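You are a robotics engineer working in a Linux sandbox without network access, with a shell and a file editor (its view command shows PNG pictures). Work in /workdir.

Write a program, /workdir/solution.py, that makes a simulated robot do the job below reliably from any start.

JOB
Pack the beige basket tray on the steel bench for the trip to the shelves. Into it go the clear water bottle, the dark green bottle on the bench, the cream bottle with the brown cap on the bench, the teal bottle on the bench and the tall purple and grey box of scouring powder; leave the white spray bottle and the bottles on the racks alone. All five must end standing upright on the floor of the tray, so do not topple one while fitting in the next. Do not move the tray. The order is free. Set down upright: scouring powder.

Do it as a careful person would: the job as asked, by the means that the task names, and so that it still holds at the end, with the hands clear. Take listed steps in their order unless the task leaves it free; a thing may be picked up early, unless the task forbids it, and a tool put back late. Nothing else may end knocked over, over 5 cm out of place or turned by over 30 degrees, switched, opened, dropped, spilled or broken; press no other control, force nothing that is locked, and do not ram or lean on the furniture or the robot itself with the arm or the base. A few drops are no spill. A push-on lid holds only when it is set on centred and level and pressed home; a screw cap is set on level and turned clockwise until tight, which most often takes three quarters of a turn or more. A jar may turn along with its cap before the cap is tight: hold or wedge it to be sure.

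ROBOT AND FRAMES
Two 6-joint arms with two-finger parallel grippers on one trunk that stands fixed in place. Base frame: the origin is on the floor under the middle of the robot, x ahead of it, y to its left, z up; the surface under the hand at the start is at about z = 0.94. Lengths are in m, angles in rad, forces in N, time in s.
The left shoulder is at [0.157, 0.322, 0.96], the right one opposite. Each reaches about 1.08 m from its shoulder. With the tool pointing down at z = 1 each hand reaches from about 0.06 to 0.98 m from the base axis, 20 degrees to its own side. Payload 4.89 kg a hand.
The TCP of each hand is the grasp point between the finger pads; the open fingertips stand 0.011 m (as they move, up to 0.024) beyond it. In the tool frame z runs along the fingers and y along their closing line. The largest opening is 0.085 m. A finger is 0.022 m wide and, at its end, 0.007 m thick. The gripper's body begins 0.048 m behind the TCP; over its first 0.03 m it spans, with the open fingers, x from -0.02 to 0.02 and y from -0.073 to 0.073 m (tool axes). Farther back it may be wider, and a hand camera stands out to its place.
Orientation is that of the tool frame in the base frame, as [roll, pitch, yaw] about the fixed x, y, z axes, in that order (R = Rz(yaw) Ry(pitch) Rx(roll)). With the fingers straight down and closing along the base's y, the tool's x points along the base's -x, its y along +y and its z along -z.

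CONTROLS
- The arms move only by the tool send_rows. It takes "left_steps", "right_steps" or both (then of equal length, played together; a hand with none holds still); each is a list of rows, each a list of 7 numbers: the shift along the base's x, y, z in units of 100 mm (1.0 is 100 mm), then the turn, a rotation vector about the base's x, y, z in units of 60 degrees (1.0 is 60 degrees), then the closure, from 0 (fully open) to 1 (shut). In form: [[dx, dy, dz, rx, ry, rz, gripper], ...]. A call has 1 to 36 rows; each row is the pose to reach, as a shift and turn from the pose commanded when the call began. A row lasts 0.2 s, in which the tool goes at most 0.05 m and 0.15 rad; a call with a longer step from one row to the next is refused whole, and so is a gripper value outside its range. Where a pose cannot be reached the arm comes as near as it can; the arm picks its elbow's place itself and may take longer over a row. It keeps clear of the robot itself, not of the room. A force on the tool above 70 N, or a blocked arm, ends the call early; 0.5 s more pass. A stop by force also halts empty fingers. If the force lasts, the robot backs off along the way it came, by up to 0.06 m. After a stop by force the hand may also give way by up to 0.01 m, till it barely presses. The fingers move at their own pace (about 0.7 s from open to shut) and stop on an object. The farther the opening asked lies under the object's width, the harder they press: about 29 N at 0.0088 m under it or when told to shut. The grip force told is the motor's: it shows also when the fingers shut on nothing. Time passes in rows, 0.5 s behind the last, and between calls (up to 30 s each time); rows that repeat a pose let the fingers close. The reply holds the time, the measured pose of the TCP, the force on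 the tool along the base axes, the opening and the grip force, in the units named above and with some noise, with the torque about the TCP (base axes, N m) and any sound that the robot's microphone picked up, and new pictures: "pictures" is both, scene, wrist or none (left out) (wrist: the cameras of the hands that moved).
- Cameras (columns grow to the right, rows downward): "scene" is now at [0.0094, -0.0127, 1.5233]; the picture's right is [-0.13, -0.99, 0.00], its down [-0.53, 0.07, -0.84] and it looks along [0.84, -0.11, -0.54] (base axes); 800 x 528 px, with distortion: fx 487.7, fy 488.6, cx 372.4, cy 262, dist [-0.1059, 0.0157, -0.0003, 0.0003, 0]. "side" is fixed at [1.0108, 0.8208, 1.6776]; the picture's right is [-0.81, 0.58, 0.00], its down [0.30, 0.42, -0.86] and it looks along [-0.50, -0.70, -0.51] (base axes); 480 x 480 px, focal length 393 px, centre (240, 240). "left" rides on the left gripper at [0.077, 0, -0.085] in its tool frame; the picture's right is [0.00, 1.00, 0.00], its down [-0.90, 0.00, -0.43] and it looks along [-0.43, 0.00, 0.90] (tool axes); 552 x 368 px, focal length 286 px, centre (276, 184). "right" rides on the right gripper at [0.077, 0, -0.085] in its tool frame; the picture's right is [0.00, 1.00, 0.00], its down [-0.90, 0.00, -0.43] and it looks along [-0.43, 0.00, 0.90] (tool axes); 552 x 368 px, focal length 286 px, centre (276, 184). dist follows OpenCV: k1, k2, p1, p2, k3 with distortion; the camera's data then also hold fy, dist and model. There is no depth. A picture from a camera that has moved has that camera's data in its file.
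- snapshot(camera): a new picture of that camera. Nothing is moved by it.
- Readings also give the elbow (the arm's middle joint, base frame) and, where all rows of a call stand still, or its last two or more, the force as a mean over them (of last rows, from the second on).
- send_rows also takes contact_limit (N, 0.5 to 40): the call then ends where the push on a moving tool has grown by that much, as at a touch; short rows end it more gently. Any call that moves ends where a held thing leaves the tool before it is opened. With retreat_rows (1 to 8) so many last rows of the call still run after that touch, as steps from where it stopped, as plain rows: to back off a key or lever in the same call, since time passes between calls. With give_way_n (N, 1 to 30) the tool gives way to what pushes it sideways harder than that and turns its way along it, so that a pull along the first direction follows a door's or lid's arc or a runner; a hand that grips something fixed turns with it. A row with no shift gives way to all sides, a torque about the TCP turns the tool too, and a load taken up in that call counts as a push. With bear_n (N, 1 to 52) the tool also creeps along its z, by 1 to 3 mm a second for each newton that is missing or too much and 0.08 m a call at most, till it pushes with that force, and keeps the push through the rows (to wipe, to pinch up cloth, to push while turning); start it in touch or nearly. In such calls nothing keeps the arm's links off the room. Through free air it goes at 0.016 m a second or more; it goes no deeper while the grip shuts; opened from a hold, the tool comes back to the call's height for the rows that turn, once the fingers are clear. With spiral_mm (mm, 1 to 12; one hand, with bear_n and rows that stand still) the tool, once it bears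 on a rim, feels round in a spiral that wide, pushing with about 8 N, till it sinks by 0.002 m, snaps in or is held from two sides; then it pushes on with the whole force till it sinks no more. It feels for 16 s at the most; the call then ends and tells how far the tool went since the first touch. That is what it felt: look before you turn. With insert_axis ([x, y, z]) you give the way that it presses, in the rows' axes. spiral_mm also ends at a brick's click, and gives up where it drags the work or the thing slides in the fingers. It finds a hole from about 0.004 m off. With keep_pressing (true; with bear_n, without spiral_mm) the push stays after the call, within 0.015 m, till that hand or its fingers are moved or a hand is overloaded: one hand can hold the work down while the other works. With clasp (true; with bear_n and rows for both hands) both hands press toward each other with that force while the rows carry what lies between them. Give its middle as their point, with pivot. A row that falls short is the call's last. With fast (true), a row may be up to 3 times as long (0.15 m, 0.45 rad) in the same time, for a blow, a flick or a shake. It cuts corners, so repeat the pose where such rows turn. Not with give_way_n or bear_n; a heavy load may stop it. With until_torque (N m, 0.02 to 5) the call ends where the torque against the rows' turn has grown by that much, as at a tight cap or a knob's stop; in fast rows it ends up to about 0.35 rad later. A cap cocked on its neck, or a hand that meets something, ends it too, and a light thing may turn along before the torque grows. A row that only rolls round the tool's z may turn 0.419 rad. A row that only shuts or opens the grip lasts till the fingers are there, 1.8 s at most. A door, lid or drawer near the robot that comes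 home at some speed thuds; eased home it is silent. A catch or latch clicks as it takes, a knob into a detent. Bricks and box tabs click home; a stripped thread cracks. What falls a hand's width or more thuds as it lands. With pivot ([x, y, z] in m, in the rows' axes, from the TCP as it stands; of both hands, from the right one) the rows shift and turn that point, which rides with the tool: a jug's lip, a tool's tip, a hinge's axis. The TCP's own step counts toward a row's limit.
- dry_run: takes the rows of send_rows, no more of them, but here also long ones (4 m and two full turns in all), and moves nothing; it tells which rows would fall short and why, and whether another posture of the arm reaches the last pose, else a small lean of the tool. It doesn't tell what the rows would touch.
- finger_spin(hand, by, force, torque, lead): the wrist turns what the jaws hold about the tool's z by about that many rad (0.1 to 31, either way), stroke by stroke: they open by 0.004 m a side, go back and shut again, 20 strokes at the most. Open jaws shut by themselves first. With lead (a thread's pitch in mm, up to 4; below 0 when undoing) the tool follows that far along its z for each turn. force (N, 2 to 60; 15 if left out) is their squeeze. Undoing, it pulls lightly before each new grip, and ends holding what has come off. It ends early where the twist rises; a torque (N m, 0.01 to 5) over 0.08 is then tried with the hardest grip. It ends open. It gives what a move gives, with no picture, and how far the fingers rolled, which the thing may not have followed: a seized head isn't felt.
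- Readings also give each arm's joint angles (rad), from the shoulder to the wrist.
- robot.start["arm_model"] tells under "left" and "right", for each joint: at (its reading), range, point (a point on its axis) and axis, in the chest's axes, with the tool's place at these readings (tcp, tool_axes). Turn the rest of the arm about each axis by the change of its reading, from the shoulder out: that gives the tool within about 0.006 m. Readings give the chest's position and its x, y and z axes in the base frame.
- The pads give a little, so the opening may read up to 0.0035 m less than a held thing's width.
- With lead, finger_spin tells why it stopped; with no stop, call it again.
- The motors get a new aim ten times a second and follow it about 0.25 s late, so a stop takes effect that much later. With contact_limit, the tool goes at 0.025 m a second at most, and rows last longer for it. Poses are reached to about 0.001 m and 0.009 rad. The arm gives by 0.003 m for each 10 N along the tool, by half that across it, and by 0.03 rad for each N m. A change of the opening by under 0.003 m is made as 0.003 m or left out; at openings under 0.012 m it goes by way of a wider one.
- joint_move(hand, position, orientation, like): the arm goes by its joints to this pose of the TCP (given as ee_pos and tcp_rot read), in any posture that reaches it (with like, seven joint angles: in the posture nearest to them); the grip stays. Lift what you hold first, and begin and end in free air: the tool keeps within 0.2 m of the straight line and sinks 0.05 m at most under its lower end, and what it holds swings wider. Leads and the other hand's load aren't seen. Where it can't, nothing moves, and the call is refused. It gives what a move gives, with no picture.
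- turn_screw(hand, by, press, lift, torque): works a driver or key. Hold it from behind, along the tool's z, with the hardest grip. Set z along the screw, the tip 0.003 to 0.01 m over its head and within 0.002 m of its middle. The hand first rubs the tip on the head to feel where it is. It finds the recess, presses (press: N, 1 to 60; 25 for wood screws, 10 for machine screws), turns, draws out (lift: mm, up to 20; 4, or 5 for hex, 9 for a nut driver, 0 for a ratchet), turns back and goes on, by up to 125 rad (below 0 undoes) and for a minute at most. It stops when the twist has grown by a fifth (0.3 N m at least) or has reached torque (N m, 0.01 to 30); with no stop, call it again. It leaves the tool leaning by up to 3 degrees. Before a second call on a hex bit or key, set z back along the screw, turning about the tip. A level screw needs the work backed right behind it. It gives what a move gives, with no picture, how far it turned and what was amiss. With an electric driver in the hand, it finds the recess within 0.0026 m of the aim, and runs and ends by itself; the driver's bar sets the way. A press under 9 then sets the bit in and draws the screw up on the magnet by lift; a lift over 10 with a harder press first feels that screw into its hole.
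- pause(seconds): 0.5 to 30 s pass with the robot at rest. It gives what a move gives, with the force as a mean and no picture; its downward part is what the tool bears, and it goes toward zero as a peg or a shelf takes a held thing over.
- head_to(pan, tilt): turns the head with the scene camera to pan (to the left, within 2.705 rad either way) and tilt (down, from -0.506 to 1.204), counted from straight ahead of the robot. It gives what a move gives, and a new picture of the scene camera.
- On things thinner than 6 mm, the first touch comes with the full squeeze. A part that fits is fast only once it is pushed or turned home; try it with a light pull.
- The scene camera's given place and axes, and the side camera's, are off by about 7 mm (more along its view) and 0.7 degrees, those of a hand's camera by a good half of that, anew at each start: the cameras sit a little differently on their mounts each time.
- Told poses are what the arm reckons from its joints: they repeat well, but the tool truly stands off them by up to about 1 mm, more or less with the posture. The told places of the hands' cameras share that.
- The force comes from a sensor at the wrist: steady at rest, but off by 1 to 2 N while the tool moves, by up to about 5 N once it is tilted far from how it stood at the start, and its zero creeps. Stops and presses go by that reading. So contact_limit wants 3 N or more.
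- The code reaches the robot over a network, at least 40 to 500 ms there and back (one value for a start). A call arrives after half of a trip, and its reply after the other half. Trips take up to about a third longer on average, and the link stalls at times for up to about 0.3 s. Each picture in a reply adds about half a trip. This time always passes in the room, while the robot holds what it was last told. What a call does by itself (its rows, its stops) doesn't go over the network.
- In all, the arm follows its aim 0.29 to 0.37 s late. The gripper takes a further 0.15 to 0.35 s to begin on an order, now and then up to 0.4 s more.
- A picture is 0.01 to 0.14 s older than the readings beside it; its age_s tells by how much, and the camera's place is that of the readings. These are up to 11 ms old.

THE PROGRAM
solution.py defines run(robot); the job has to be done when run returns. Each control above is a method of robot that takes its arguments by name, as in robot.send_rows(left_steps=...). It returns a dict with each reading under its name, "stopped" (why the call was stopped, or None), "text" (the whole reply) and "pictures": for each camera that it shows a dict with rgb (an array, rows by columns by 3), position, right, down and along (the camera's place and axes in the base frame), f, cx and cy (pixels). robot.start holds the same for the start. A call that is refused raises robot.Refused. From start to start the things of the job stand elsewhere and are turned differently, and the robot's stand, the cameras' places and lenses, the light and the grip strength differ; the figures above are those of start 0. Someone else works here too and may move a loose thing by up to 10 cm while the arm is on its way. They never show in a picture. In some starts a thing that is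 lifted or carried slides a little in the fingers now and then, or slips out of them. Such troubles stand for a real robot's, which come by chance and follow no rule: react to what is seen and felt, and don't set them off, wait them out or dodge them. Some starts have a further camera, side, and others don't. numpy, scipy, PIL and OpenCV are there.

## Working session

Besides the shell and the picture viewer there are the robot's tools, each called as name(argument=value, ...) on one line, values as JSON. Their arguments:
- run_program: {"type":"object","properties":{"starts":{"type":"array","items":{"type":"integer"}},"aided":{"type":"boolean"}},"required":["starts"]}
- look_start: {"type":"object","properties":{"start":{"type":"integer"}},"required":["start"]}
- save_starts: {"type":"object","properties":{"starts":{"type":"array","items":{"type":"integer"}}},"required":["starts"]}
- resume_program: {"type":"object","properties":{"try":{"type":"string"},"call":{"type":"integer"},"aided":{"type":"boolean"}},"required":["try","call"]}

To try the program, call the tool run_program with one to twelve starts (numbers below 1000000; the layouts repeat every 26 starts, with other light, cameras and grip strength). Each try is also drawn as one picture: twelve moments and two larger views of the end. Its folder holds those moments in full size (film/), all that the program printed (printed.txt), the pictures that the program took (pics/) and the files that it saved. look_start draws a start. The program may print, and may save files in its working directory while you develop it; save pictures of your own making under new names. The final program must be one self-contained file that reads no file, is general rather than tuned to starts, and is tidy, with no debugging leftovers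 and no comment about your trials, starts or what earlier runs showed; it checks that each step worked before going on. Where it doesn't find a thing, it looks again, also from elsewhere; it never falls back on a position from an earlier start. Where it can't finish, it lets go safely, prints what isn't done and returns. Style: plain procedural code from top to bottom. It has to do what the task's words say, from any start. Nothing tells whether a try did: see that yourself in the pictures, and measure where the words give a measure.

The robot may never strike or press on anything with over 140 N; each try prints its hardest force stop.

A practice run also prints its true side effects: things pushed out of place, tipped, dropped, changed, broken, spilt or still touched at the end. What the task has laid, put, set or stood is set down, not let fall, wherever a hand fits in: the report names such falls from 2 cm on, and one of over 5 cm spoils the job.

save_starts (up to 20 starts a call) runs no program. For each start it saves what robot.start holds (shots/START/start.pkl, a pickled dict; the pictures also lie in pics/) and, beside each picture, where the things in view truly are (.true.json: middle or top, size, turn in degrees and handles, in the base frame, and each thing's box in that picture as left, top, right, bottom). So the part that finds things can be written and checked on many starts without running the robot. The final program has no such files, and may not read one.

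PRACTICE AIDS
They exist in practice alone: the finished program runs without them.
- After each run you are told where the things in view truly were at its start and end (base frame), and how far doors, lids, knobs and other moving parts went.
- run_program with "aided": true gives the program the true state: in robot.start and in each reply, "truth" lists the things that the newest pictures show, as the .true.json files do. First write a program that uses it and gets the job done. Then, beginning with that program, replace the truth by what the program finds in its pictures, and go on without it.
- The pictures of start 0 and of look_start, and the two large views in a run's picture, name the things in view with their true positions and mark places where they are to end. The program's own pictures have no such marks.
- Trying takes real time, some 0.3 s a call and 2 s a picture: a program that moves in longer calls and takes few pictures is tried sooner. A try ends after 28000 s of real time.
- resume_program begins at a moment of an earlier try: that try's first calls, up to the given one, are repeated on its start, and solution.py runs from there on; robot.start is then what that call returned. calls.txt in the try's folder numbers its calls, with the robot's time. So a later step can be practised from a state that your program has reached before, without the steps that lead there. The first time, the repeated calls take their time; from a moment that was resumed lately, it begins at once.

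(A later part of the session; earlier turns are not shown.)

View /workdir/runs/018_start210/film.png

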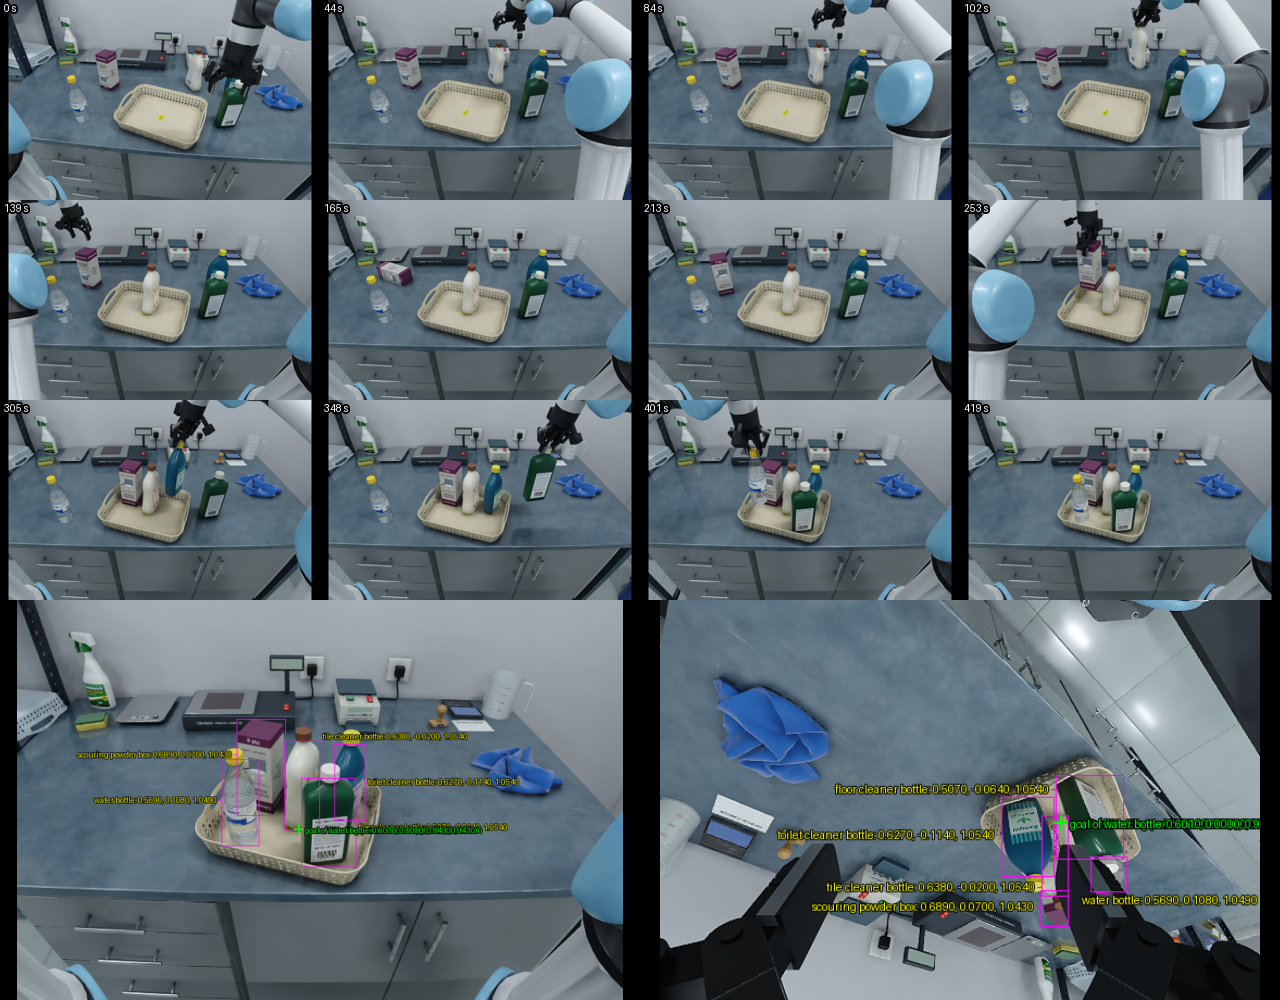

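```bash
cd /workdir && grep -A48 "^MOVE box left c3.0" runs/018_start210/log.txt | cut -c1-150; grep -A14 "^MOVE green" runs/018_start202/log.txt | cut -c1-190; ls runs/018_start210/pics | grep png | tr '\n' ' ' | cut -c1-900
```

```text
MOVE box left c3.0 [ 0.832  0.303  1.114 -0.43   0.2  ] [ 0.688  0.07  -0.344  0.     0.     0.003] 0.2
    t=138.1 left n=15 [0.819 0.308 1.217] [ 0  0  0 -2 -1] w=0.0853 F=[-0.5, -0.3, 0.7] 
  look ['left', 'scene'] tray q0.72/0.89 box q0.84/1.00 teal q0.91/0.52 green q0.78/1.00 water q0.50/0.48 cream q0.75/1.00
    shown box q0.84/1.00 top 0.96
   refit box [-0.  0. 23.  0.  0.  0.]
    t=142.7 left n=3 [0.819 0.308 1.217] [ 0  0 -1  2  1] w=0.0853 F=[-0.5, -0.8, 0.4] 
    t=148.2 left n=23 [0.832 0.303 1.114] [0 0 0 2 1] w=0.0853 F=[1.0, -0.4, 1.0] 
  at grip [ 0 0.93663776 ]
    t=150.9 left n=0 [0.832 0.302 1.114]  w=0.0748 F=[0.2, -1.3, 0.8] 
    t=154.5 left n=13 [0.832 0.303 1.218] [ 0  0 -1  2 -1] w=0.0748 F=[-0.2, -1.6, -7.9] 
  look ['left', 'scene'] tray q0.73/0.89 teal q0.91/0.52 green q0.78/1.00 water q0.45/0.36 cream q0.75/1.00
    t=158.5 left n=21 [0.809 0.25  1.22 ] [ 120  179    1 1266    4] w=0.0 F=[0.0, -0.5, 0.7] STOP stopped in row 5 (left hand): the held thing left t
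  handled box False
    t=160.3 left n=0 [0.809 0.25  1.219]  w=0.0 F=[0.0, -0.1, 0.7] 
    t=164.5 left n=16 [0.4   0.499 1.42 ] [ 0 -1  0  1  2] w=0.0853 F=[-0.7, -0.7, 0.4] 
  look ['scene', 'left', 'right'] tray q0.64/0.89 teal q0.86/1.00 green q0.75/1.00 water q0.67/1.00 cream q0.71/1.00
   locate box False [1.4   0.606 4.275 0.    0.    0.   ] 70
    shown box q0.44/1.00 top 0.02
   locate box False [0.904 0.43  1.078 0.    0.    0.   ] -20
    shown box q-0.10/1.00 top 0.02
   locate box False [0.904 0.43  1.076 0.    0.    0.   ] -20
    shown box q-0.10/1.00 top 0.02
   locate box True [0.889 0.407 4.222 1.569 4.213 0.   ] 143
    shown box q0.67/1.00 top 0.83
    shown box q-0.95/0.92 top 0.02
   locate box True [0.889 0.407 4.22  1.569 4.214 0.   ] 143
    shown box q0.67/1.00 top 0.83
    shown box q-0.95/0.92 top 0.02
   locate box True [0.889 0.407 4.213 1.568 4.209 0.   ] 143
    shown box q0.67/1.00 top 0.83
    shown box q-0.95/0.92 top 0.02
   FOUND box [0.889 0.407 4.213 1.568 4.209 0.   ]
MOVE box left c13.8 [0.854 0.344 0.987 1.068 0.48 ] [0.774 0.322 5.563 0.    5.559 0.   ] -1.09
    t=176.4 left n=21 [0.839 0.316 1.084] [ 0  1  0 -6  0] w=0.0853 F=[0.0, 0.0, -1.4] 
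  look ['left', 'scene'] tray q0.75/0.89 teal q0.91/0.52 green q0.78/1.00 water q0.23/0.04 cream q0.74/1.00 box q0.85/1.00
    shown box q0.85/1.00 top 0.84
   refit box [ -2.   1.  55. -28.  29.   0.]
    t=180.6 left n=3 [0.838 0.314 1.089] [ 0  0  0  2 -2] w=0.0853 F=[0.4, 0.3, -2.0] 
    t=186.1 left n=23 [0.854 0.343 0.991] [ 1  0 -1  2 -2] w=0.0853 F=[-0.1, -0.2, -1.1] 
  at grip [ 0 0.78820825 ]
    t=189.0 left n=0 [0.854 0.343 0.992]  w=0.0752 F=[-0.9, 0.0, -0.1] 
    t=194.3 left n=21 [0.837 0.343 1.118] [ 0  0  1 -4  8] w=0.0748 F=[0.1, -1.4, -3.3] 
    t=199.5 left n=21 [0.77  0.329 1.125] [ 0  1  0  5 -1] w=0.0748 F=[-1.1, -1.1, 2.1] 
    t=200.9 left n=5 [0.77  0.328 1.125] [ 0  1 12  3  1] w=0.0748 F=[-0.5, -1.3, 1.5] STOP stopped in row 3 (left hand): the force on the tool change
  handled box True
    t=203.1 left n=0 [0.77  0.328 1.126]  w=0.0853 F=[-1.3, -1.6, 3.7] 
    t=206.0 left n=10 [0.745 0.384 1.195] [0 0 1 1 0] w=0.0853 F=[-0.9, -2.4, 3.1] 
    t=212.6 left n=28 [0.4   0.499 1.42 ] [-1 -1  0 -5  0] w=0.0853 F=[0.7, -0.8, 0.5] 
  look ['scene', 'left', 'right'] tray q0.64/0.89 teal q0.86/1.00 green q0.75/1.00 water q0.67/1.00 cream q0.67/1.00 box q0.64/1.00
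MOVE green right c2.0 [ 0.458 -0.513  1.165  0.272  0.2  ] [ 0.485 -0.011  1.753  0.     0.     0.003] 0.2
    t=220.9 right n=6 [ 0.445 -0.517  1.269] [ 0  0  0  7 -3] w=0.0848 F=[-0.7, 0.0, 0.8] 
  look ['right', 'scene'] tray q0.83/0.61 cream q0.73/0.42 box q0.69/1.00 green q0.70/1.00 water q0.80/0.94 teal q0.64/1.00
    shown green q0.70/1.00 top 0.89
   refit green [  0.   0. -29.   0.   0.   0.]
    t=224.6 right n=3 [ 0.445 -0.517  1.268] [ 0  0 -1 -1  6] w=0.0848 F=[0.0, 0.7, 0.7] 
    t=230.1 right n=23 [ 0.458 -0.513  1.166] [ 0  0  0 -1 -3] w=0.0848 F=[-0.5, 0.8, 0.8] 
  at grip [ 0 0.8282945 ]
    t=232.9 right n=0 [ 0.458 -0.514  1.166]  w=0.0319 F=[0.0, 0.3, 0.5] 
    t=235.7 right n=13 [ 0.458 -0.513  1.256] [  0   0 -14  -3  -3] w=0.0 F=[-0.7, 0.3, -0.1] STOP stopped in row 11 (right hand): the held thing left the tool; the commanded
  handled green False
    t=237.3 right n=0 [ 0.458 -0.513  1.256]  w=0.0 F=[-0.8, 0.4, -0.1] 
    t=239.5 right n=7 [ 0.4  -0.5   1.42] [0 1 0 1 2] w=0.0848 F=[-1.2, -0.2, -0.3] 
  look ['scene', 'left', 'right'] tray q0.86/0.63 cream q0.65/0.88 box q0.71/1.00 water q0.76/1.00 teal q0.61/1.00
   locate green False [ 0.285 -0.498  2.384  0.     0.     0.   ] -0
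000_left.png 000_right.png 000_scene.png 000_side.png 004_scene.png 005_scene.png 006_left.png 007_right.png 010_right.png 011_scene.png 015_right.png 022_scene.png 023_left.png 024_right.png 027_right.png 028_scene.png 032_right.png 036_right.png 037_scene.png 039_right.png 040_scene.png 047_scene.png 048_left.png 049_right.png 052_left.png 053_scene.png 057_left.png 060_left.png 061_scene.png 066_scene.png 067_left.png 068_right.png 071_left.png 072_scene.png 075_left.png 086_scene.png 087_left.png 088_right.png 090_left.png 091_scene.png 094_left.png 098_left.png 099_scene.png 101_left.png 102_scene.png 108_scene.png 109_left.png 110_right.png 112_right.png 113_scene.png 116_right.png 120_right.png 121_scene.png 123_right.png 124_scene.png 130_scene.png 131_left.png 132_right.png 134_right.png 135_scene.png 138_right.png 141_right.png 142_scene.png 144_right.png 145_scene.png 150_scen
```

```bash
cd /workdir; cat build.sh; wc -l src/*; cat src/a_head.py src/b_arm.py
```

```text
#!/bin/bash
cd /workdir
if [ "$1" = final ]; then cat src/[a-e]_*.py | grep -v '#DBG' > solution.py; else cat src/*.py $1 > solution.py; fi
python3 -m py_compile solution.py && wc -l solution.py
  166 src/a_head.py
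   74 src/b_arm.py
  317 src/c_see.py
  318 src/d_plan.py
  271 src/e_run.py
   34 src/z_dbg.py
 1180 total
"""Stands four bottles and a box upright in the tray on the bench.

The pose of a thing is (x, y, yaw, lean, heading, rise): where its middle is, how it is turned, how far
its axis leans and toward where, and how far its lowest point is above the bench.
The pose of a hand is (x, y, z, azimuth, tilt): its closing line stays level, and the fingers point
tilt away from straight down, toward the azimuth.
"""
from types import SimpleNamespace

import cv2
import numpy as np
from scipy.optimize import least_squares, minimize
from scipy.spatial import cKDTree
from scipy.spatial.transform import Rotation

UP = np.array([0.0, 0.0, 1.0])
BENCH = 0.94
MIDDLE = 0.11
TRAY_FLOOR = np.array([0.147, 0.117])
FLOOR_RISE = 0.003
THINGS = ('cream', 'box', 'teal', 'green', 'water')
RANDOM = np.random.default_rng(1)

# Outlines in mm: how square the cross-section is, then (height, half length, half width) from foot to top.
CAP = [(206, 13, 13), (206, 16, 16), (225, 16, 16)]
OUTLINES = {
    'box': (60, [(0, 37.5, 37.5), (200, 37.5, 37.5)]),
    'cream': (2.8, [(0, 47, 23), (8, 53, 25.5), (32, 55.5, 27), (97, 41.5, 25), (155, 50, 26.5), (176, 42, 24),
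                    (195, 18, 16), (200, 14, 13)] + CAP),
    'teal': (2.8, [(0, 39, 20.5), (6, 42, 22), (50, 47, 24.5), (90, 49.5, 25.5), (130, 48.5, 25), (153, 43.5, 23),
                   (168, 34, 20.5), (183, 23.5, 17), (198, 14.5, 13.5)] + CAP),
    'green': (4.5, [(0, 41, 21), (6, 43.5, 23), (168, 43.5, 23), (185, 39, 22), (194, 22, 16), (199, 14, 13.5)] + CAP),
    'water': (2, [(0, 26, 26), (10, 32, 32), (133, 32, 32), (183, 15.5, 15.5), (186, 13, 13), (197, 13, 13),
                  (197, 15.5, 15.5), (216, 15.5, 15.5)]),
    'tray': (9, [(0, 160, 129), (60, 177, 147)]),
}

# Colours as (warmth, tint, lightness) in log units, counted from the bench's: mean and spread.
COLOURS = {
    'bench': ((-0.03, 0.0, -0.05), (0.1, 0.03, 0.25)),
    'dark': ((0.15, 0.02, -1.1), (0.2, 0.08, 0.35)),
    'blue': ((-0.9, 0.12, -0.1), (0.3, 0.08, 0.4)),
    'pale': ((0.29, 0.015, 0.35), (0.07, 0.025, 0.28)),
    'beige': ((0.46, -0.02, 0.15), (0.06, 0.03, 0.42)),
    'brown': ((0.92, 0.11, -0.55), (0.17, 0.05, 0.3)),
    'purple': ((0.37, 0.5, -0.55), (0.13, 0.15, 0.45)),
    'teal': ((-0.88, -0.24, -0.78), (0.27, 0.1, 0.3)),
    'green': ((-0.15, -0.44, -1.05), (0.16, 0.13, 0.35)),
    'glossy teal': ((-0.5, -0.17, -0.4), (0.18, 0.06, 0.25)),
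    'glossy green': ((-0.06, -0.22, -0.5), (0.12, 0.07, 0.25)),
    'yellow': ((1.55, -0.5, 0.1), (0.35, 0.16, 0.3)),
}
# A material's weight, and how much each colour speaks for it; colours that are not named count -1.
MATERIALS = {
    'tray': (1, {'beige': 1, 'yellow': 1, 'pale': -0.2, 'dark': -0.5}),
    'cream': (0.8, {'pale': 1, 'beige': -0.1, 'brown': 0}),
    'white': (0.8, {'pale': 1, 'beige': -0.3}),
    'label': (0.7, {'pale': 1, 'blue': 1, 'beige': -0.5, 'bench': -0.7}),
    'print': (0.25, {'pale': 1, 'beige': 0.5, 'brown': 0.5, 'dark': 0, 'green': 1, 'teal': 1, 'glossy green': 1,
                     'glossy teal': 1}),
    'clear': (0.2, {'pale': 1, 'bench': 0.3, 'beige': 0.3, 'dark': 0, 'blue': 0, 'yellow': 0}),
    'card': (0.8, {'pale': 1, 'beige': -0.3, 'purple': -0.5}),
    'band': (1, {'purple': 1, 'pale': 0.5}),
    'purple': (1.5, {'purple': 1}),
    'brown': (2.5, {'brown': 1}),
    'yellow': (2.5, {'yellow': 1}),
    'teal': (1, {'teal': 1, 'glossy teal': 1, 'glossy green': 0, 'yellow': 0}),
    'green': (1, {'green': 1, 'glossy green': 1, 'pale': -0.7}),
}
TOP_MATERIAL = {'box': 'purple', 'cream': 'brown', 'teal': 'yellow', 'green': 'white', 'water': 'yellow', 'tray': 'tray'}
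WEIGHTS = np.float32([weight for weight, _ in MATERIALS.values()])


# ---------------------------------------------------------------- shapes

def materials(name, points):
    """The material of each point (mm) on a thing's surface."""
    x, _, z = np.abs(points.T)
    if name == 'tray':
        return np.full(len(z), 'tray')
    if name == 'box':
        return np.select([z > 199.9, (z > 166) | (z < 16)], ['purple', 'band'], 'card')
    if name == 'water':
        return np.select([z >= 197, (z > 62) & (z < 112)], ['yellow', 'label'], 'clear')
    return np.select([z >= 206, (x < 32.5) & (z > 18) & (z < 134)], [TOP_MATERIAL[name], 'print'], name)


def surface(name, count):
    """Points spread over a thing's surface, about its middle, with normal, area and material."""
    power, outline = OUTLINES[name]
    outline = np.array([(0, 0.01, 0.01)] + outline + [(outline[-1][0], 0.01, 0.01)])
    run = np.r_[0, np.cumsum(np.linalg.norm(np.diff(outline[:, :2], axis=0), axis=1))]
    z, a, b = (np.interp(np.linspace(0, run[-1], 400), run, column)[:, None] for column in outline.T)
    angle = np.linspace(0, 2 * np.pi, 361)
    power = np.where((z > 196) & (name != 'box'), 2, power)
    radius = (np.abs(np.cos(angle)) ** power + np.abs(np.sin(angle)) ** power) ** (-1 / power)
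    grid = np.stack([a * radius * np.cos(angle), b * radius * np.sin(angle), z + 0 * radius], -1)
    if name == 'tray':
        grid[..., 2] *= 1 + 0.27 * np.clip((80 - np.abs(grid[..., 1])) / 30, 0, 1)  # the handles
    points = (grid[1:, 1:] + grid[:-1, :-1]).reshape(-1, 3) / 2
    normals = np.cross(grid[:-1, 1:] - grid[1:, :-1], grid[1:, 1:] - grid[:-1, :-1]).reshape(-1, 3) / 2
    area = np.linalg.norm(normals, axis=1)
    weight = area * np.where(points[:, 2] > 196, 1 if name == 'box' else 4, 1)
    jitter = np.arange(count) * 0.618034 % 1
    pick = np.searchsorted(np.cumsum(weight) / weight.sum(), (np.arange(count) + jitter) / count)
    return SimpleNamespace(
        points=np.float32(points[pick] / 1000 - MIDDLE * UP), normals=np.float32(normals[pick] / area[pick, None]),
        area=np.float32(area[pick] / weight[pick] * weight.sum() / count / 1e6),
        material=np.array([list(MATERIALS).index(m) for m in materials(name, points[pick])]))


def top_part(name, shape):
    """The cap of a bottle or the head of the box, in the one colour that tells it from other pale things."""
    part = shape.points[:, 2] + MIDDLE > {'box': 0.17, 'water': 0.197, 'tray': 0}.get(name, 0.206)
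    return SimpleNamespace(points=shape.points[part], normals=shape.normals[part], area=shape.area[part],
                           material=np.full(part.sum(), list(MATERIALS).index(TOP_MATERIAL[name])))


def pieces(name, shape):
    """Overlapping groups of a thing's points, each nearly convex: rings from foot to top, or stretches of the tray's wall."""
    order, count = np.arange(len(shape.points)), 6
    if name == 'tray':
        order, count = np.argsort(np.arctan2(shape.points[:, 1], shape.points[:, 0])), 30
        order = order[np.abs(shape.normals[order, 2]) < 0.6]
        order = np.r_[order, order[:len(order) // count]]
    groups = np.array_split(order, 3 * count + 1)
    return [np.concatenate(groups[k:k + 4]) for k in range(0, 3 * count, 3)]


COARSE = {name: surface(name, 300) for name in OUTLINES}
MEDIUM = {name: surface(name, 1500) for name in OUTLINES}
FINE = {name: surface(name, 4000) for name in OUTLINES}
PIECES = {name: pieces(name, shape) for name, shape in FINE.items()}
TOPS = {name: top_part(name, shape) for name, shape in FINE.items()}


def wrap(angle, period=2 * np.pi):
    return (angle + period / 2) % period - period / 2


def combinations(*values):
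    """Every combination of the given values, one to a row."""
    return np.stack(np.meshgrid(*values, indexing='ij'), -1).reshape(-1, len(values)).astype(float)


def thing_frames(name, poses):
    """Middles and rotation matrices of a thing at these poses."""
    x, y, yaw, lean, heading, rise = np.reshape(poses, (-1, 6)).T
    turns = Rotation.from_rotvec(np.c_[-np.sin(heading), np.cos(heading), 0 * lean] * lean[:, None])
    turns = (turns * Rotation.from_rotvec(yaw[:, None] * UP)).as_matrix()
    return np.c_[x, y, BENCH + rise - (turns[:, 2] @ COARSE[name].points.T).min(1)], turns


def thing_points(name, poses, detail=FINE):
    middles, turns = thing_frames(name, poses)
    points = detail[name].points @ turns.transpose(0, 2, 1) + middles[:, None]
    return points.reshape(*np.shape(poses)[:-1], -1, 3)


def tray_margin(tray, points):
    """How far a set of points stays inside the flat part of the tray's floor, seen from above."""
    axes = np.array([[np.cos(tray[2]), -np.sin(tray[2])], [np.sin(tray[2]), np.cos(tray[2])]])
    beyond = np.abs((points[..., :2] - tray[:2]) @ axes) - TRAY_FLOOR + 0.03
    return (0.03 - np.linalg.norm(np.maximum(beyond, 0), axis=-1) - np.minimum(beyond.max(-1), 0)).min(-1)


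# ---------------------------------------------------------------- arms

SIDE = {'left': -1, 'right': 1}
ARM_BASE = np.array([0.06, -0.42, 0.96])
UPPER_ARM, FOREARM, WRIST_1, WRIST_2, WRIST_3 = 0.425, 0.392, 0.134, 0.1, 0.242
JOINT_LOW = np.array([-2.0, -0.75, 0.36, -0.3, 0.5, -2.9])
JOINT_HIGH = np.array([2.0, 1.4, 2.4, 3.5, 2.4, 2.9])
OPEN = 0.085


def tool_axes(poses):
    """The tool's x, y and z, as columns, at these hand poses."""
    azimuth, tilt = poses[..., 3], poses[..., 4]
    ahead = np.stack([np.cos(azimuth), np.sin(azimuth), 0 * tilt], -1)
    along = np.sin(tilt)[..., None] * ahead - np.cos(tilt)[..., None] * UP
    across = np.cross(UP, ahead)
    return np.stack([np.cross(across, along), across, along], -1)


def arm_posture(hand, poses):
    """Joint angles, and balls (centres, radii) that cover the arm's links, at these hand poses."""
    mirror = np.array([1, SIDE[hand], 1])
    axes = tool_axes(poses)
    x, z = axes[..., 0] * mirror, axes[..., 2] * mirror
    wrist = poses[..., :3] * mirror - ARM_BASE - WRIST_3 * z
    swing = np.arctan2(wrist[..., 1], wrist[..., 0])
    swing -= np.arcsin(np.minimum(WRIST_1 / np.hypot(wrist[..., 0], wrist[..., 1]), 1))
    out = np.stack([np.cos(swing), np.sin(swing), 0 * swing], -1)
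    side = np.cross(UP, out)
    pitch = np.arctan2(-(z * out).sum(-1), -z[..., 2])
    link = np.cos(pitch)[..., None] * out - np.sin(pitch)[..., None] * UP
    knuckle = wrist - WRIST_2 * link
    reach, height = (knuckle * out).sum(-1), knuckle[..., 2]
    bend = np.arccos(np.clip((reach ** 2 + height ** 2 - UPPER_ARM ** 2 - FOREARM ** 2) / (2 * UPPER_ARM * FOREARM), -1, 1))
    lift = np.arctan2(reach, height) - np.arctan2(FOREARM * np.sin(bend), UPPER_ARM + FOREARM * np.cos(bend))
    joints = np.stack([swing, lift, bend, lift + bend - pitch, np.arccos(np.clip((z * side).sum(-1), -1, 1)),
                       np.arctan2((np.cross(x, link) * z).sum(-1), -(link * x).sum(-1))], -1)
    elbow = UPPER_ARM * (np.sin(lift)[..., None] * out + np.cos(lift)[..., None] * UP)
    forearm_end = knuckle - WRIST_1 * side
    links = [(0.5 * elbow + 0.138 * side, elbow + 0.138 * side, 4, 0.06), (elbow + 0.17 * side, elbow, 4, 0.066),
             (elbow, forearm_end, 10, 0.048), (forearm_end - 0.025 * side, knuckle, 4, 0.048),
             (knuckle - 0.025 * link, wrist, 4, 0.048), (wrist - 0.025 * z, wrist + 0.125 * z, 5, 0.048)]
    centres = np.concatenate([np.linspace(a, b, count, axis=-2) for a, b, count, _ in links], -2)
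    return joints, (centres + ARM_BASE) * mirror, np.concatenate([[radius] * count for _, _, count, radius in links])


def outward(hand, places):
    """The azimuth from the arm's base to these places."""
    return np.arctan2(places[..., 1] - ARM_BASE[1] * SIDE[hand], places[..., 0] - ARM_BASE[0])


def fingertip(opening):
    """How far the fingertips stand beyond the TCP."""
    return np.interp(opening, (0.03, 0.06, OPEN), (0.0237, 0.0195, 0.011))


def robot_balls(hand, poses, opening):
    """Balls (centres, radii) that cover the hand, its camera and the arm."""
    tip, half = fingertip(opening), opening / 2
    finger = [(x, half + 0.006, tip - back, 0.007) for x in (-0.005, 0.005) for back in (0.006, 0.018, 0.03)]
    finger += [(0, half + 0.014, tip - 0.046, 0.016), (0, 0.034 + 0.47 * half, -0.063, 0.021), (0, 0.025, -0.072, 0.023)]
    body = [(0.08, 0, -0.095, 0.022), (0.05, 0, -0.11, 0.018), (-0.05, 0, -0.1, 0.033), (0, 0, -0.1, 0.042)]
    balls = np.vstack([finger, np.multiply(finger, (1, -1, 1, 1)), body])
    centres = poses[..., None, :3] + balls[:, :3] @ np.swapaxes(tool_axes(poses), -1, -2)
    _, arm_centres, arm_radii = arm_posture(hand, poses)
    return np.concatenate([centres, arm_centres], -2), np.r_[balls[:, 3], arm_radii]


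def measured_pose(reply, hand):
    place, axes = np.array(reply[hand + '_ee_pos']), Rotation.from_euler('xyz', reply[hand + '_tcp_rot']).as_matrix()
    azimuth = outward(hand, place) + wrap(np.arctan2(-axes[0, 1], axes[1, 1]) - outward(hand, place))
    return np.r_[place, azimuth, np.arctan2(-axes[2, 0], -axes[2, 2])]
```

```bash
cd /workdir; cat src/c_see.py
```

```text
# ---------------------------------------------------------------- seeing

GOOD_MATCH = 0.3


def to_pixels(view, points):
    """Columns and rows of points given in the camera's axes."""
    depth = np.maximum(points[..., 2], 0.01)
    x, y = points[..., 0] / depth, points[..., 1] / depth
    square = np.minimum(x * x + y * y, 2)
    gain = 1 + square * (view.dist[0] + square * view.dist[1])
    return view.cx + view.fx * gain * x, view.cy + view.fy * gain * y


def project(view, points):
    return to_pixels(view, (points - view.position) @ view.axes.T)


def sample(image, columns, rows):
    return cv2.remap(image, np.float32(np.atleast_2d(columns)), np.float32(np.atleast_2d(rows)), cv2.INTER_LINEAR)


def shifted(view, error):
    """The view with its camera shifted and turned, in its own axes."""
    return SimpleNamespace(**{**vars(view), 'position': view.position + error[:3] @ view.axes,
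                              'axes': Rotation.from_rotvec(error[3:]).as_matrix().T @ view.axes})


def climb(score, start, spread, rounds=9, count=80):
    """The best parameters near start, by sampling around the best so far, and their score."""
    free = np.asarray(spread) > 0
    best = np.array(start, float)
    middle, cover = best[free], np.diag(np.asarray(spread)[free] ** 2)
    for _ in range(rounds):
        tries = np.tile(best, (count, 1))
        tries[1, free] = middle
        tries[2:, free] = middle + RANDOM.standard_normal((count - 2, free.sum())) @ np.linalg.cholesky(cover).T
        scores = score(tries)
        order = np.argsort(-scores)
        best, leaders = tries[order[0]], tries[order[:count // 7]][:, free]
        cover = 0.15 * cover + 0.85 * (leaders - middle).T @ (leaders - middle) / len(leaders)
        middle = leaders.mean(0)
    return best, scores.max()


def raw_view(picture):
    logs = np.log(cv2.GaussianBlur(np.float32(picture['rgb']), (0, 0), 0.6) + 10)
    red, green, blue = logs.transpose(2, 0, 1)
    return SimpleNamespace(
        position=np.array(picture['position']), axes=np.array([picture[k] for k in ('right', 'down', 'along')]),
        fx=picture['f'], fy=picture.get('fy', picture['f']), cx=picture['cx'], cy=picture['cy'],
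        dist=[float(k) for k in picture.get('dist', (0, 0))], size=red.shape,
        colours=np.stack([red - blue, (red + blue) / 2 - green, logs.mean(-1)], -1))


def bench_colour(view):
    """The commonest colour where the bench is."""
    spots = combinations(np.arange(0.4, 1.0, 0.01), np.arange(-0.6, 0.6, 0.01), BENCH)
    colours = sample(view.colours, *project(view, spots))[0]
    colours = colours[colours[:, 2] > 3.7]
    middle = np.median(colours[colours[:, 0] < np.percentile(colours[:, 0], 70)], axis=0)
    return np.median(colours[(np.abs(colours - middle) < (0.15, 0.06, 0.4)).all(1)], axis=0)


def mount_error(hand, replies):
    """How far a hand's camera sits off its told place, from the outlines of the two dark, open pads."""
    corners = np.array([(-0.011, -0.0265), (-0.011, 0.011), (0.011, 0.011), (0.011, -0.0265)])
    edge = np.vstack([np.linspace(a, b, 32)[4:-4] for a, b in zip(corners, corners[1:])])
    normals = np.repeat([(-1, 0), (0, 1), (1, 0)], 24, axis=0)
    pads = np.array([[np.insert(edge + normals * step, 1, side * OPEN / 2, axis=1) for side in (-1, 1)]
                     for step in (0.0012, -0.0012)]).reshape(-1, 3)
    seen = []
    for reply in replies:
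        view = raw_view(reply['pictures'][hand])
        points = Rotation.from_euler('xyz', reply[hand + '_tcp_rot']).apply(pads) + reply[hand + '_ee_pos']
        seen.append((view, view.colours[..., 2].copy(), (points - view.position) @ view.axes.T))

    def score(shifts):
        outside, inside = np.split(np.array([sample(lightness, *to_pixels(view, points - shifts[:, None]))
                                             for view, lightness, points in seen]), 2, axis=2)
        return np.tanh((outside - inside) * 1.2).mean((0, 2))

    shifts = combinations(*[np.arange(-15, 16) * 0.001] * 3)
    return np.r_[climb(score, shifts[score(shifts).argmax()], [0.0006] * 3)[0], 0, 0, 0]


def paint(image, view, points, value):
    """Fills the outline of these points in an image."""
    points = points[(points - view.position) @ view.axes[2] > 0.02]
    if len(points):
        cv2.fillConvexPoly(image, cv2.convexHull(np.int32(np.round(np.c_[project(view, points)]))), float(value))


def open_depths(view, camera, reply):
    """How far each pixel sees: far, or nothing where the robot's own arms and fingers cover it."""
    depths = np.full(view.size, 9, np.float32)
    depths[0] = depths[-1] = 0
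    for hand in SIDE:
        pose, opening = measured_pose(reply, hand), reply[hand + '_width']
        if hand == camera:
            tip, half = fingertip(opening), opening / 2
            pad = np.vstack([combinations((-0.011, 0.011), (half, half + 0.009), tip),
                             combinations((-0.012, 0.014), (half, half + 0.024), tip - 0.045)])
            link = combinations((-0.018, 0.018), (half - 0.003, half + 0.03, 0.09), (tip - 0.047, -0.065))
            for part in (pad, link, pad * (1, -1, 1), link * (1, -1, 1)):
                paint(depths, view, part @ tool_axes(pose).T + pose[:3], 0)
            continue
        centres, radii = robot_balls(hand, pose, opening)
        centres = (centres - view.position) @ view.axes.T
        for column, row, depth, radius in zip(*to_pixels(view, centres), centres[:, 2], radii):
            if depth > radius:
                cv2.circle(depths, (int(column), int(row)), int(1.25 * view.fx * (radius + 0.003) / depth), 0, -1)
    return depths


def evidence_maps(view, bench):
    """For each material a map of how much each pixel speaks for it, all in one tall image."""
    odds = []
    for mean, spread in COLOURS.values():
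        scaled = cv2.transform(view.colours, np.c_[np.eye(3), -(bench + mean)] / np.array(spread)[:, None])
        odds.append((1 + cv2.transform(scaled * scaled, np.ones((1, 3)) / 8)) ** -5.5 / np.prod(spread) ** 0.5)
    odds = np.float32(odds) / (np.float32(odds).sum(0) + 0.002)
    votes = np.float32([[votes.get(colour, -1) for colour in COLOURS] for _, votes in MATERIALS.values()])
    return cv2.GaussianBlur(np.vstack(np.tensordot(votes + 0.3, odds, 1) - 0.3), (0, 0), 0.7)


def make_views(cell, reply):
    """The reply's pictures, with their cameras' errors taken out, ready for matching."""
    views = []
    for camera, picture in reply['pictures'].items():
        if camera in cell.errors:
            view = shifted(raw_view(picture), cell.errors[camera])
            view.camera, view.depths = camera, open_depths(view, camera, reply)
            view.evidence = evidence_maps(view, cell.bench[camera])
            views.append(view)
    return views


def sights(cell, name, views, slack=0, apart=False):
    """The views, each with its evidence and with how far each pixel sees before it meets another thing.

    With slack, a colour counts that many pixels beyond where it shows. With apart, what shows
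    where another thing stands never counts, even in front of it."""
    points = {other: thing_points(other, pose) for other, pose in cell.poses.items() if other != name}
    parts = [(other, points[other][piece]) for other in points for piece in PIECES[other]]
    result = []
    for view in views:
        depths = np.full(view.size, 9, np.float32)
        ranges = [0 if other != 'tray' and (apart or name == 'tray') else (part.mean(0) - view.position) @ view.axes[2]
                  for other, part in parts]
        for k in np.argsort(ranges)[::-1]:
            paint(depths, view, parts[k][1], ranges[k])
        maps = view.evidence
        if slack:
            maps = cv2.GaussianBlur(cv2.dilate(maps, np.ones((2 * slack + 1,) * 2)), (0, 0), 0.5 + slack / 2)
        result.append((view, maps, cv2.erode(np.minimum(depths, view.depths), np.ones((5, 5)))))
    return result


def match(shape, middles, turns, view, maps, depths):
    """For each placing of a shape and each material: the evidence under it, its pixels, and those in sight."""
    turns = np.float32(view.axes @ turns).transpose(0, 2, 1)
    points = shape.points @ turns + np.float32((middles - view.position) @ view.axes.T)[:, None]
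    facing = np.maximum(-np.einsum('kij,kij->ki', shape.normals @ turns, points), 0)
    pixels = facing * shape.area * view.fx ** 2 / np.maximum(points[..., 2], 0.05) ** 3
    columns, rows = to_pixels(view, points)
    in_sight = pixels * (sample(depths, columns, rows) > np.maximum(points[..., 2], 0.02))
    evidence = sample(maps, columns, rows + np.float32(shape.material * view.size[0]))
    return np.array([evidence * in_sight, pixels, in_sight]) @ np.eye(len(MATERIALS), dtype=np.float32)[shape.material]


def likeness(name, poses, seen, detail=FINE):
    """For each pose: how well it explains the pictures, that as a share of the most possible, and its share in sight."""
    frames = thing_frames(name, poses)
    evidence, pixels, in_sight = np.stack([match(detail[name], *frames, *sight) for sight in seen], 1)
    weight = WEIGHTS / np.sqrt(pixels + 40)
    score = (evidence * weight).sum((0, 2))
    result = np.array([score, score / (1 + (in_sight * weight).sum((0, 2))), (in_sight.sum(2) / pixels.sum(2)).max(0)])
    return result if np.ndim(poses) > 1 else result[:, 0]


def fit(name, pose, seen, spread, detail=FINE):
    """The pose near this one whose outline fits the pictures best; spread is in m and rad."""
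    def score(poses):
        frames = thing_frames(name, poses)
        return sum(match(detail[name], *frames, *sight)[0] @ WEIGHTS for sight in seen)

    shift, turn = spread
    lean = turn / 3 * (pose[3] > 0)
    return climb(score, pose, [shift, shift, turn * {'tray': 0.15, 'water': 0}.get(name, 1), lean, lean, 0])[0]


def is_shown(name, pose, seen):
    """Whether the pictures show the thing at this pose, its top included."""
    _, quality, share = likeness(name, pose, seen)
    _, top_qualities, top_shares = np.transpose([likeness(name, pose, [sight], TOPS) for sight in seen])
    top_shown = ((top_qualities + 1) / 2 * top_shares).max()
    log(f'    shown {name} q{quality:.2f}/{share:.2f} top {top_shown:.2f}')  #DBG
    return quality > GOOD_MATCH and share > 0.25 and top_shown > (0.15 if name == 'box' else 0.3)


def search(cell, name, views, fallen, around=None):
    """The likeliest poses of a thing, among the upright or the fallen ones, around a place or anywhere."""
    xs, ys = np.arange(0.3, 1.04 if fallen else 1.16, 0.018), np.arange(-0.8, 0.8, 0.018)
    yaws = {'water': [0], 'box': [0, 0.8], 'tray': np.arange(8) * np.pi / 8}.get(name, np.arange(4) * np.pi / 4)
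    if fallen:
        poses = combinations(xs[::2], ys[::2], [0] if name in ('box', 'water') else [0, np.pi / 2],
                             (0.3, 0.7, 1.15, np.pi / 2, 1.9), np.arange(16) * np.pi / 8, 0)
        poses[:, 2] += poses[:, 4]
    else:
        poses = combinations(xs, ys, yaws, 0, 0, 0)
    if around is not None:
        poses = poses[np.linalg.norm(poses[:, :2] - around[:2], axis=1) < 0.3]
    seen = sights(cell, name, views, slack=2, apart=True)
    scores = np.concatenate([likeness(name, part, seen, COARSE)[0] for part in np.array_split(poses, len(poses) // 300 + 1)])
    found = []
    for _ in range(min(len(poses), 10 if fallen else 3)):
        pose = poses[scores.argmax()]
        near = np.linalg.norm(poses[:, :2] - pose[:2], axis=1) < 0.06
        scores[near & (np.abs(wrap(poses[:, 4] - pose[4])) < 0.5) & (poses[:, 3] == pose[3])] = -np.inf
        spread = [0.012, 0.012, 0.25, 0.15 * fallen, 0.15 * fallen, 0]
        found.append(climb(lambda tries: likeness(name, tries, seen, COARSE)[0], pose, spread, 6))
    return [pose for pose, _ in sorted(found, key=lambda pair: -pair[1])]


def can_rest(cell, name, pose):
    """Whether a thing could stay as it is: one that leans only a little needs something to lean on."""
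    return pose[3] == 0 or pose[3] > 0.45 or pose[3] > 0.1 and gaps(obstacles(cell, name), thing_points(name, pose)) < 0.008


def locate(cell, name, views, around=None):
    """Where a thing is, standing or fallen, and how well that explains the pictures; None if it isn't seen.

    What looked like it in the same place beside all the known things in the first views is something else."""
    best, best_merit, best_score = None, 0, 0
    seen, seen_first = sights(cell, name, views), sights(cell.first, None, cell.first.views, slack=2, apart=True)
    for fallen in (False,) if name == 'tray' else (False, True):
        to_beat = max(1.3 * best_merit, 8) if fallen else 0
        for pose in search(cell, name, views, fallen, around)[:3]:
            pose = fit(name, pose, seen, (0.005, 0.15), MEDIUM)
            score, quality, _ = likeness(name, pose, seen)
            log('   locate', name, fallen, np.round(pose, 3), f'{score:.0f}')  #DBG
            if score * quality > max(to_beat, best_merit) and is_shown(name, pose, seen) and can_rest(cell, name, pose):
                if name == 'tray' or name not in cell.first.poses or not is_shown(name, pose, seen_first):
                    best, best_merit, best_score = pose, score * quality, score
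    return best, best_score


def update(cell, views, focus=None):
    """Checks each thing against new views and refines the one in focus; tells whether something has changed."""
    changed = False
    names = [name for name in cell.poses if name != cell.held]
    matches = {name: likeness(name, cell.poses[name], sights(cell, name, views)) for name in names}
    log('  look', [v.camera for v in views], ' '.join(f'{n} q{m[1]:.2f}/{m[2]:.2f}' for n, m in matches.items()))  #DBG
    for name in sorted(names, key=lambda name: matches[name][1]):
        pose = cell.poses[name]
        seen = sights(cell, name, views)
        score, quality, share = likeness(name, pose, seen)
        if share < 0.3:
            continue
        near = fit(name, pose, seen, (0.005, 0.12)) if name == focus else fit(name, pose, seen, (0.005, 0), MEDIUM)
        shift = np.linalg.norm(near[:2] - pose[:2])
        is_off = name == focus or shift > 0.006 and likeness(name, near, seen)[0] > 1.15 * score
        if is_off and shift < (0.03 if pose[3] else 0.015) and is_shown(name, near, seen):
            log('   refit' if name == focus else '   NUDGED', name, np.round((near - pose) * 1000))  #DBG
            cell.poses[name] = near
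            cell.lost.discard(name)
        elif name == focus or is_off and shift > 0.011 or quality < GOOD_MATCH:
            found, found_score = locate(cell, name, views, pose)
            if found is not None and found_score > 1.15 * score:
                log('   MOVED', name, np.round(found, 3))  #DBG
                cell.poses[name], changed = found, True
            elif name == focus or quality < 0.15:
                log('   LOST', name)  #DBG
                cell.lost.add(name)
                changed |= name == focus
        else:
            cell.lost.discard(name)
    check(cell)  #DBG
    return changed


def camera_error(camera, values):
    """Six free values as a camera's error; a hand's camera only turns about the pads, which it is set by."""
    if camera == 'scene':
        return values * (0.005, 0.005, 0.009, 0.01, 0.01, 0.01)
    turn = values[3:] * 0.006
    return np.r_[np.cross((0, 0.035, 0.105), turn), turn]


def calibrate(cell, views):
    """Corrects the cameras and the things' places so that all the views agree."""
    cameras, names, marks = list(cell.errors), list(cell.poses), []
    for view in views:
        for name, pose in cell.poses.items():
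            seen = sights(cell, name, [view])
            if likeness(name, pose, seen)[2] > 0.6:
                own = fit(name, pose, seen, (0.007, 0), MEDIUM)
                if likeness(name, own, seen)[1] > GOOD_MATCH:
                    height = {'water': 0.2, 'tray': 0.04}.get(name, 0.14) + BENCH
                    marks.append((view, names.index(name), height, np.ravel(project(view, np.r_[own[:2], height]))))
    places = np.array([cell.poses[name][:2] for name in names])

    def misfit(values):
        errors = dict(zip(cameras, map(camera_error, cameras, values[:18].reshape(3, 6))))
        moved = places + values[18:].reshape(-1, 2) * 0.03
        return np.concatenate([np.ravel(project(shifted(view, errors[view.camera]), np.r_[moved[k], height])) - pixel
                               for view, k, height, pixel in marks] + [0.6 * values])

    values = least_squares(misfit, np.zeros(18 + places.size), loss='soft_l1', f_scale=0.7).x
    for camera, part in zip(cameras, values[:18].reshape(3, 6)):
        cell.errors[camera] = cell.errors[camera] + camera_error(camera, part)
        for view in views:
            if view.camera == camera:
                vars(view).update(vars(shifted(view, camera_error(camera, part))))
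    for name, step in zip(names, values[18:].reshape(-1, 2)):
        cell.poses[name][:2] += step * 0.03
```

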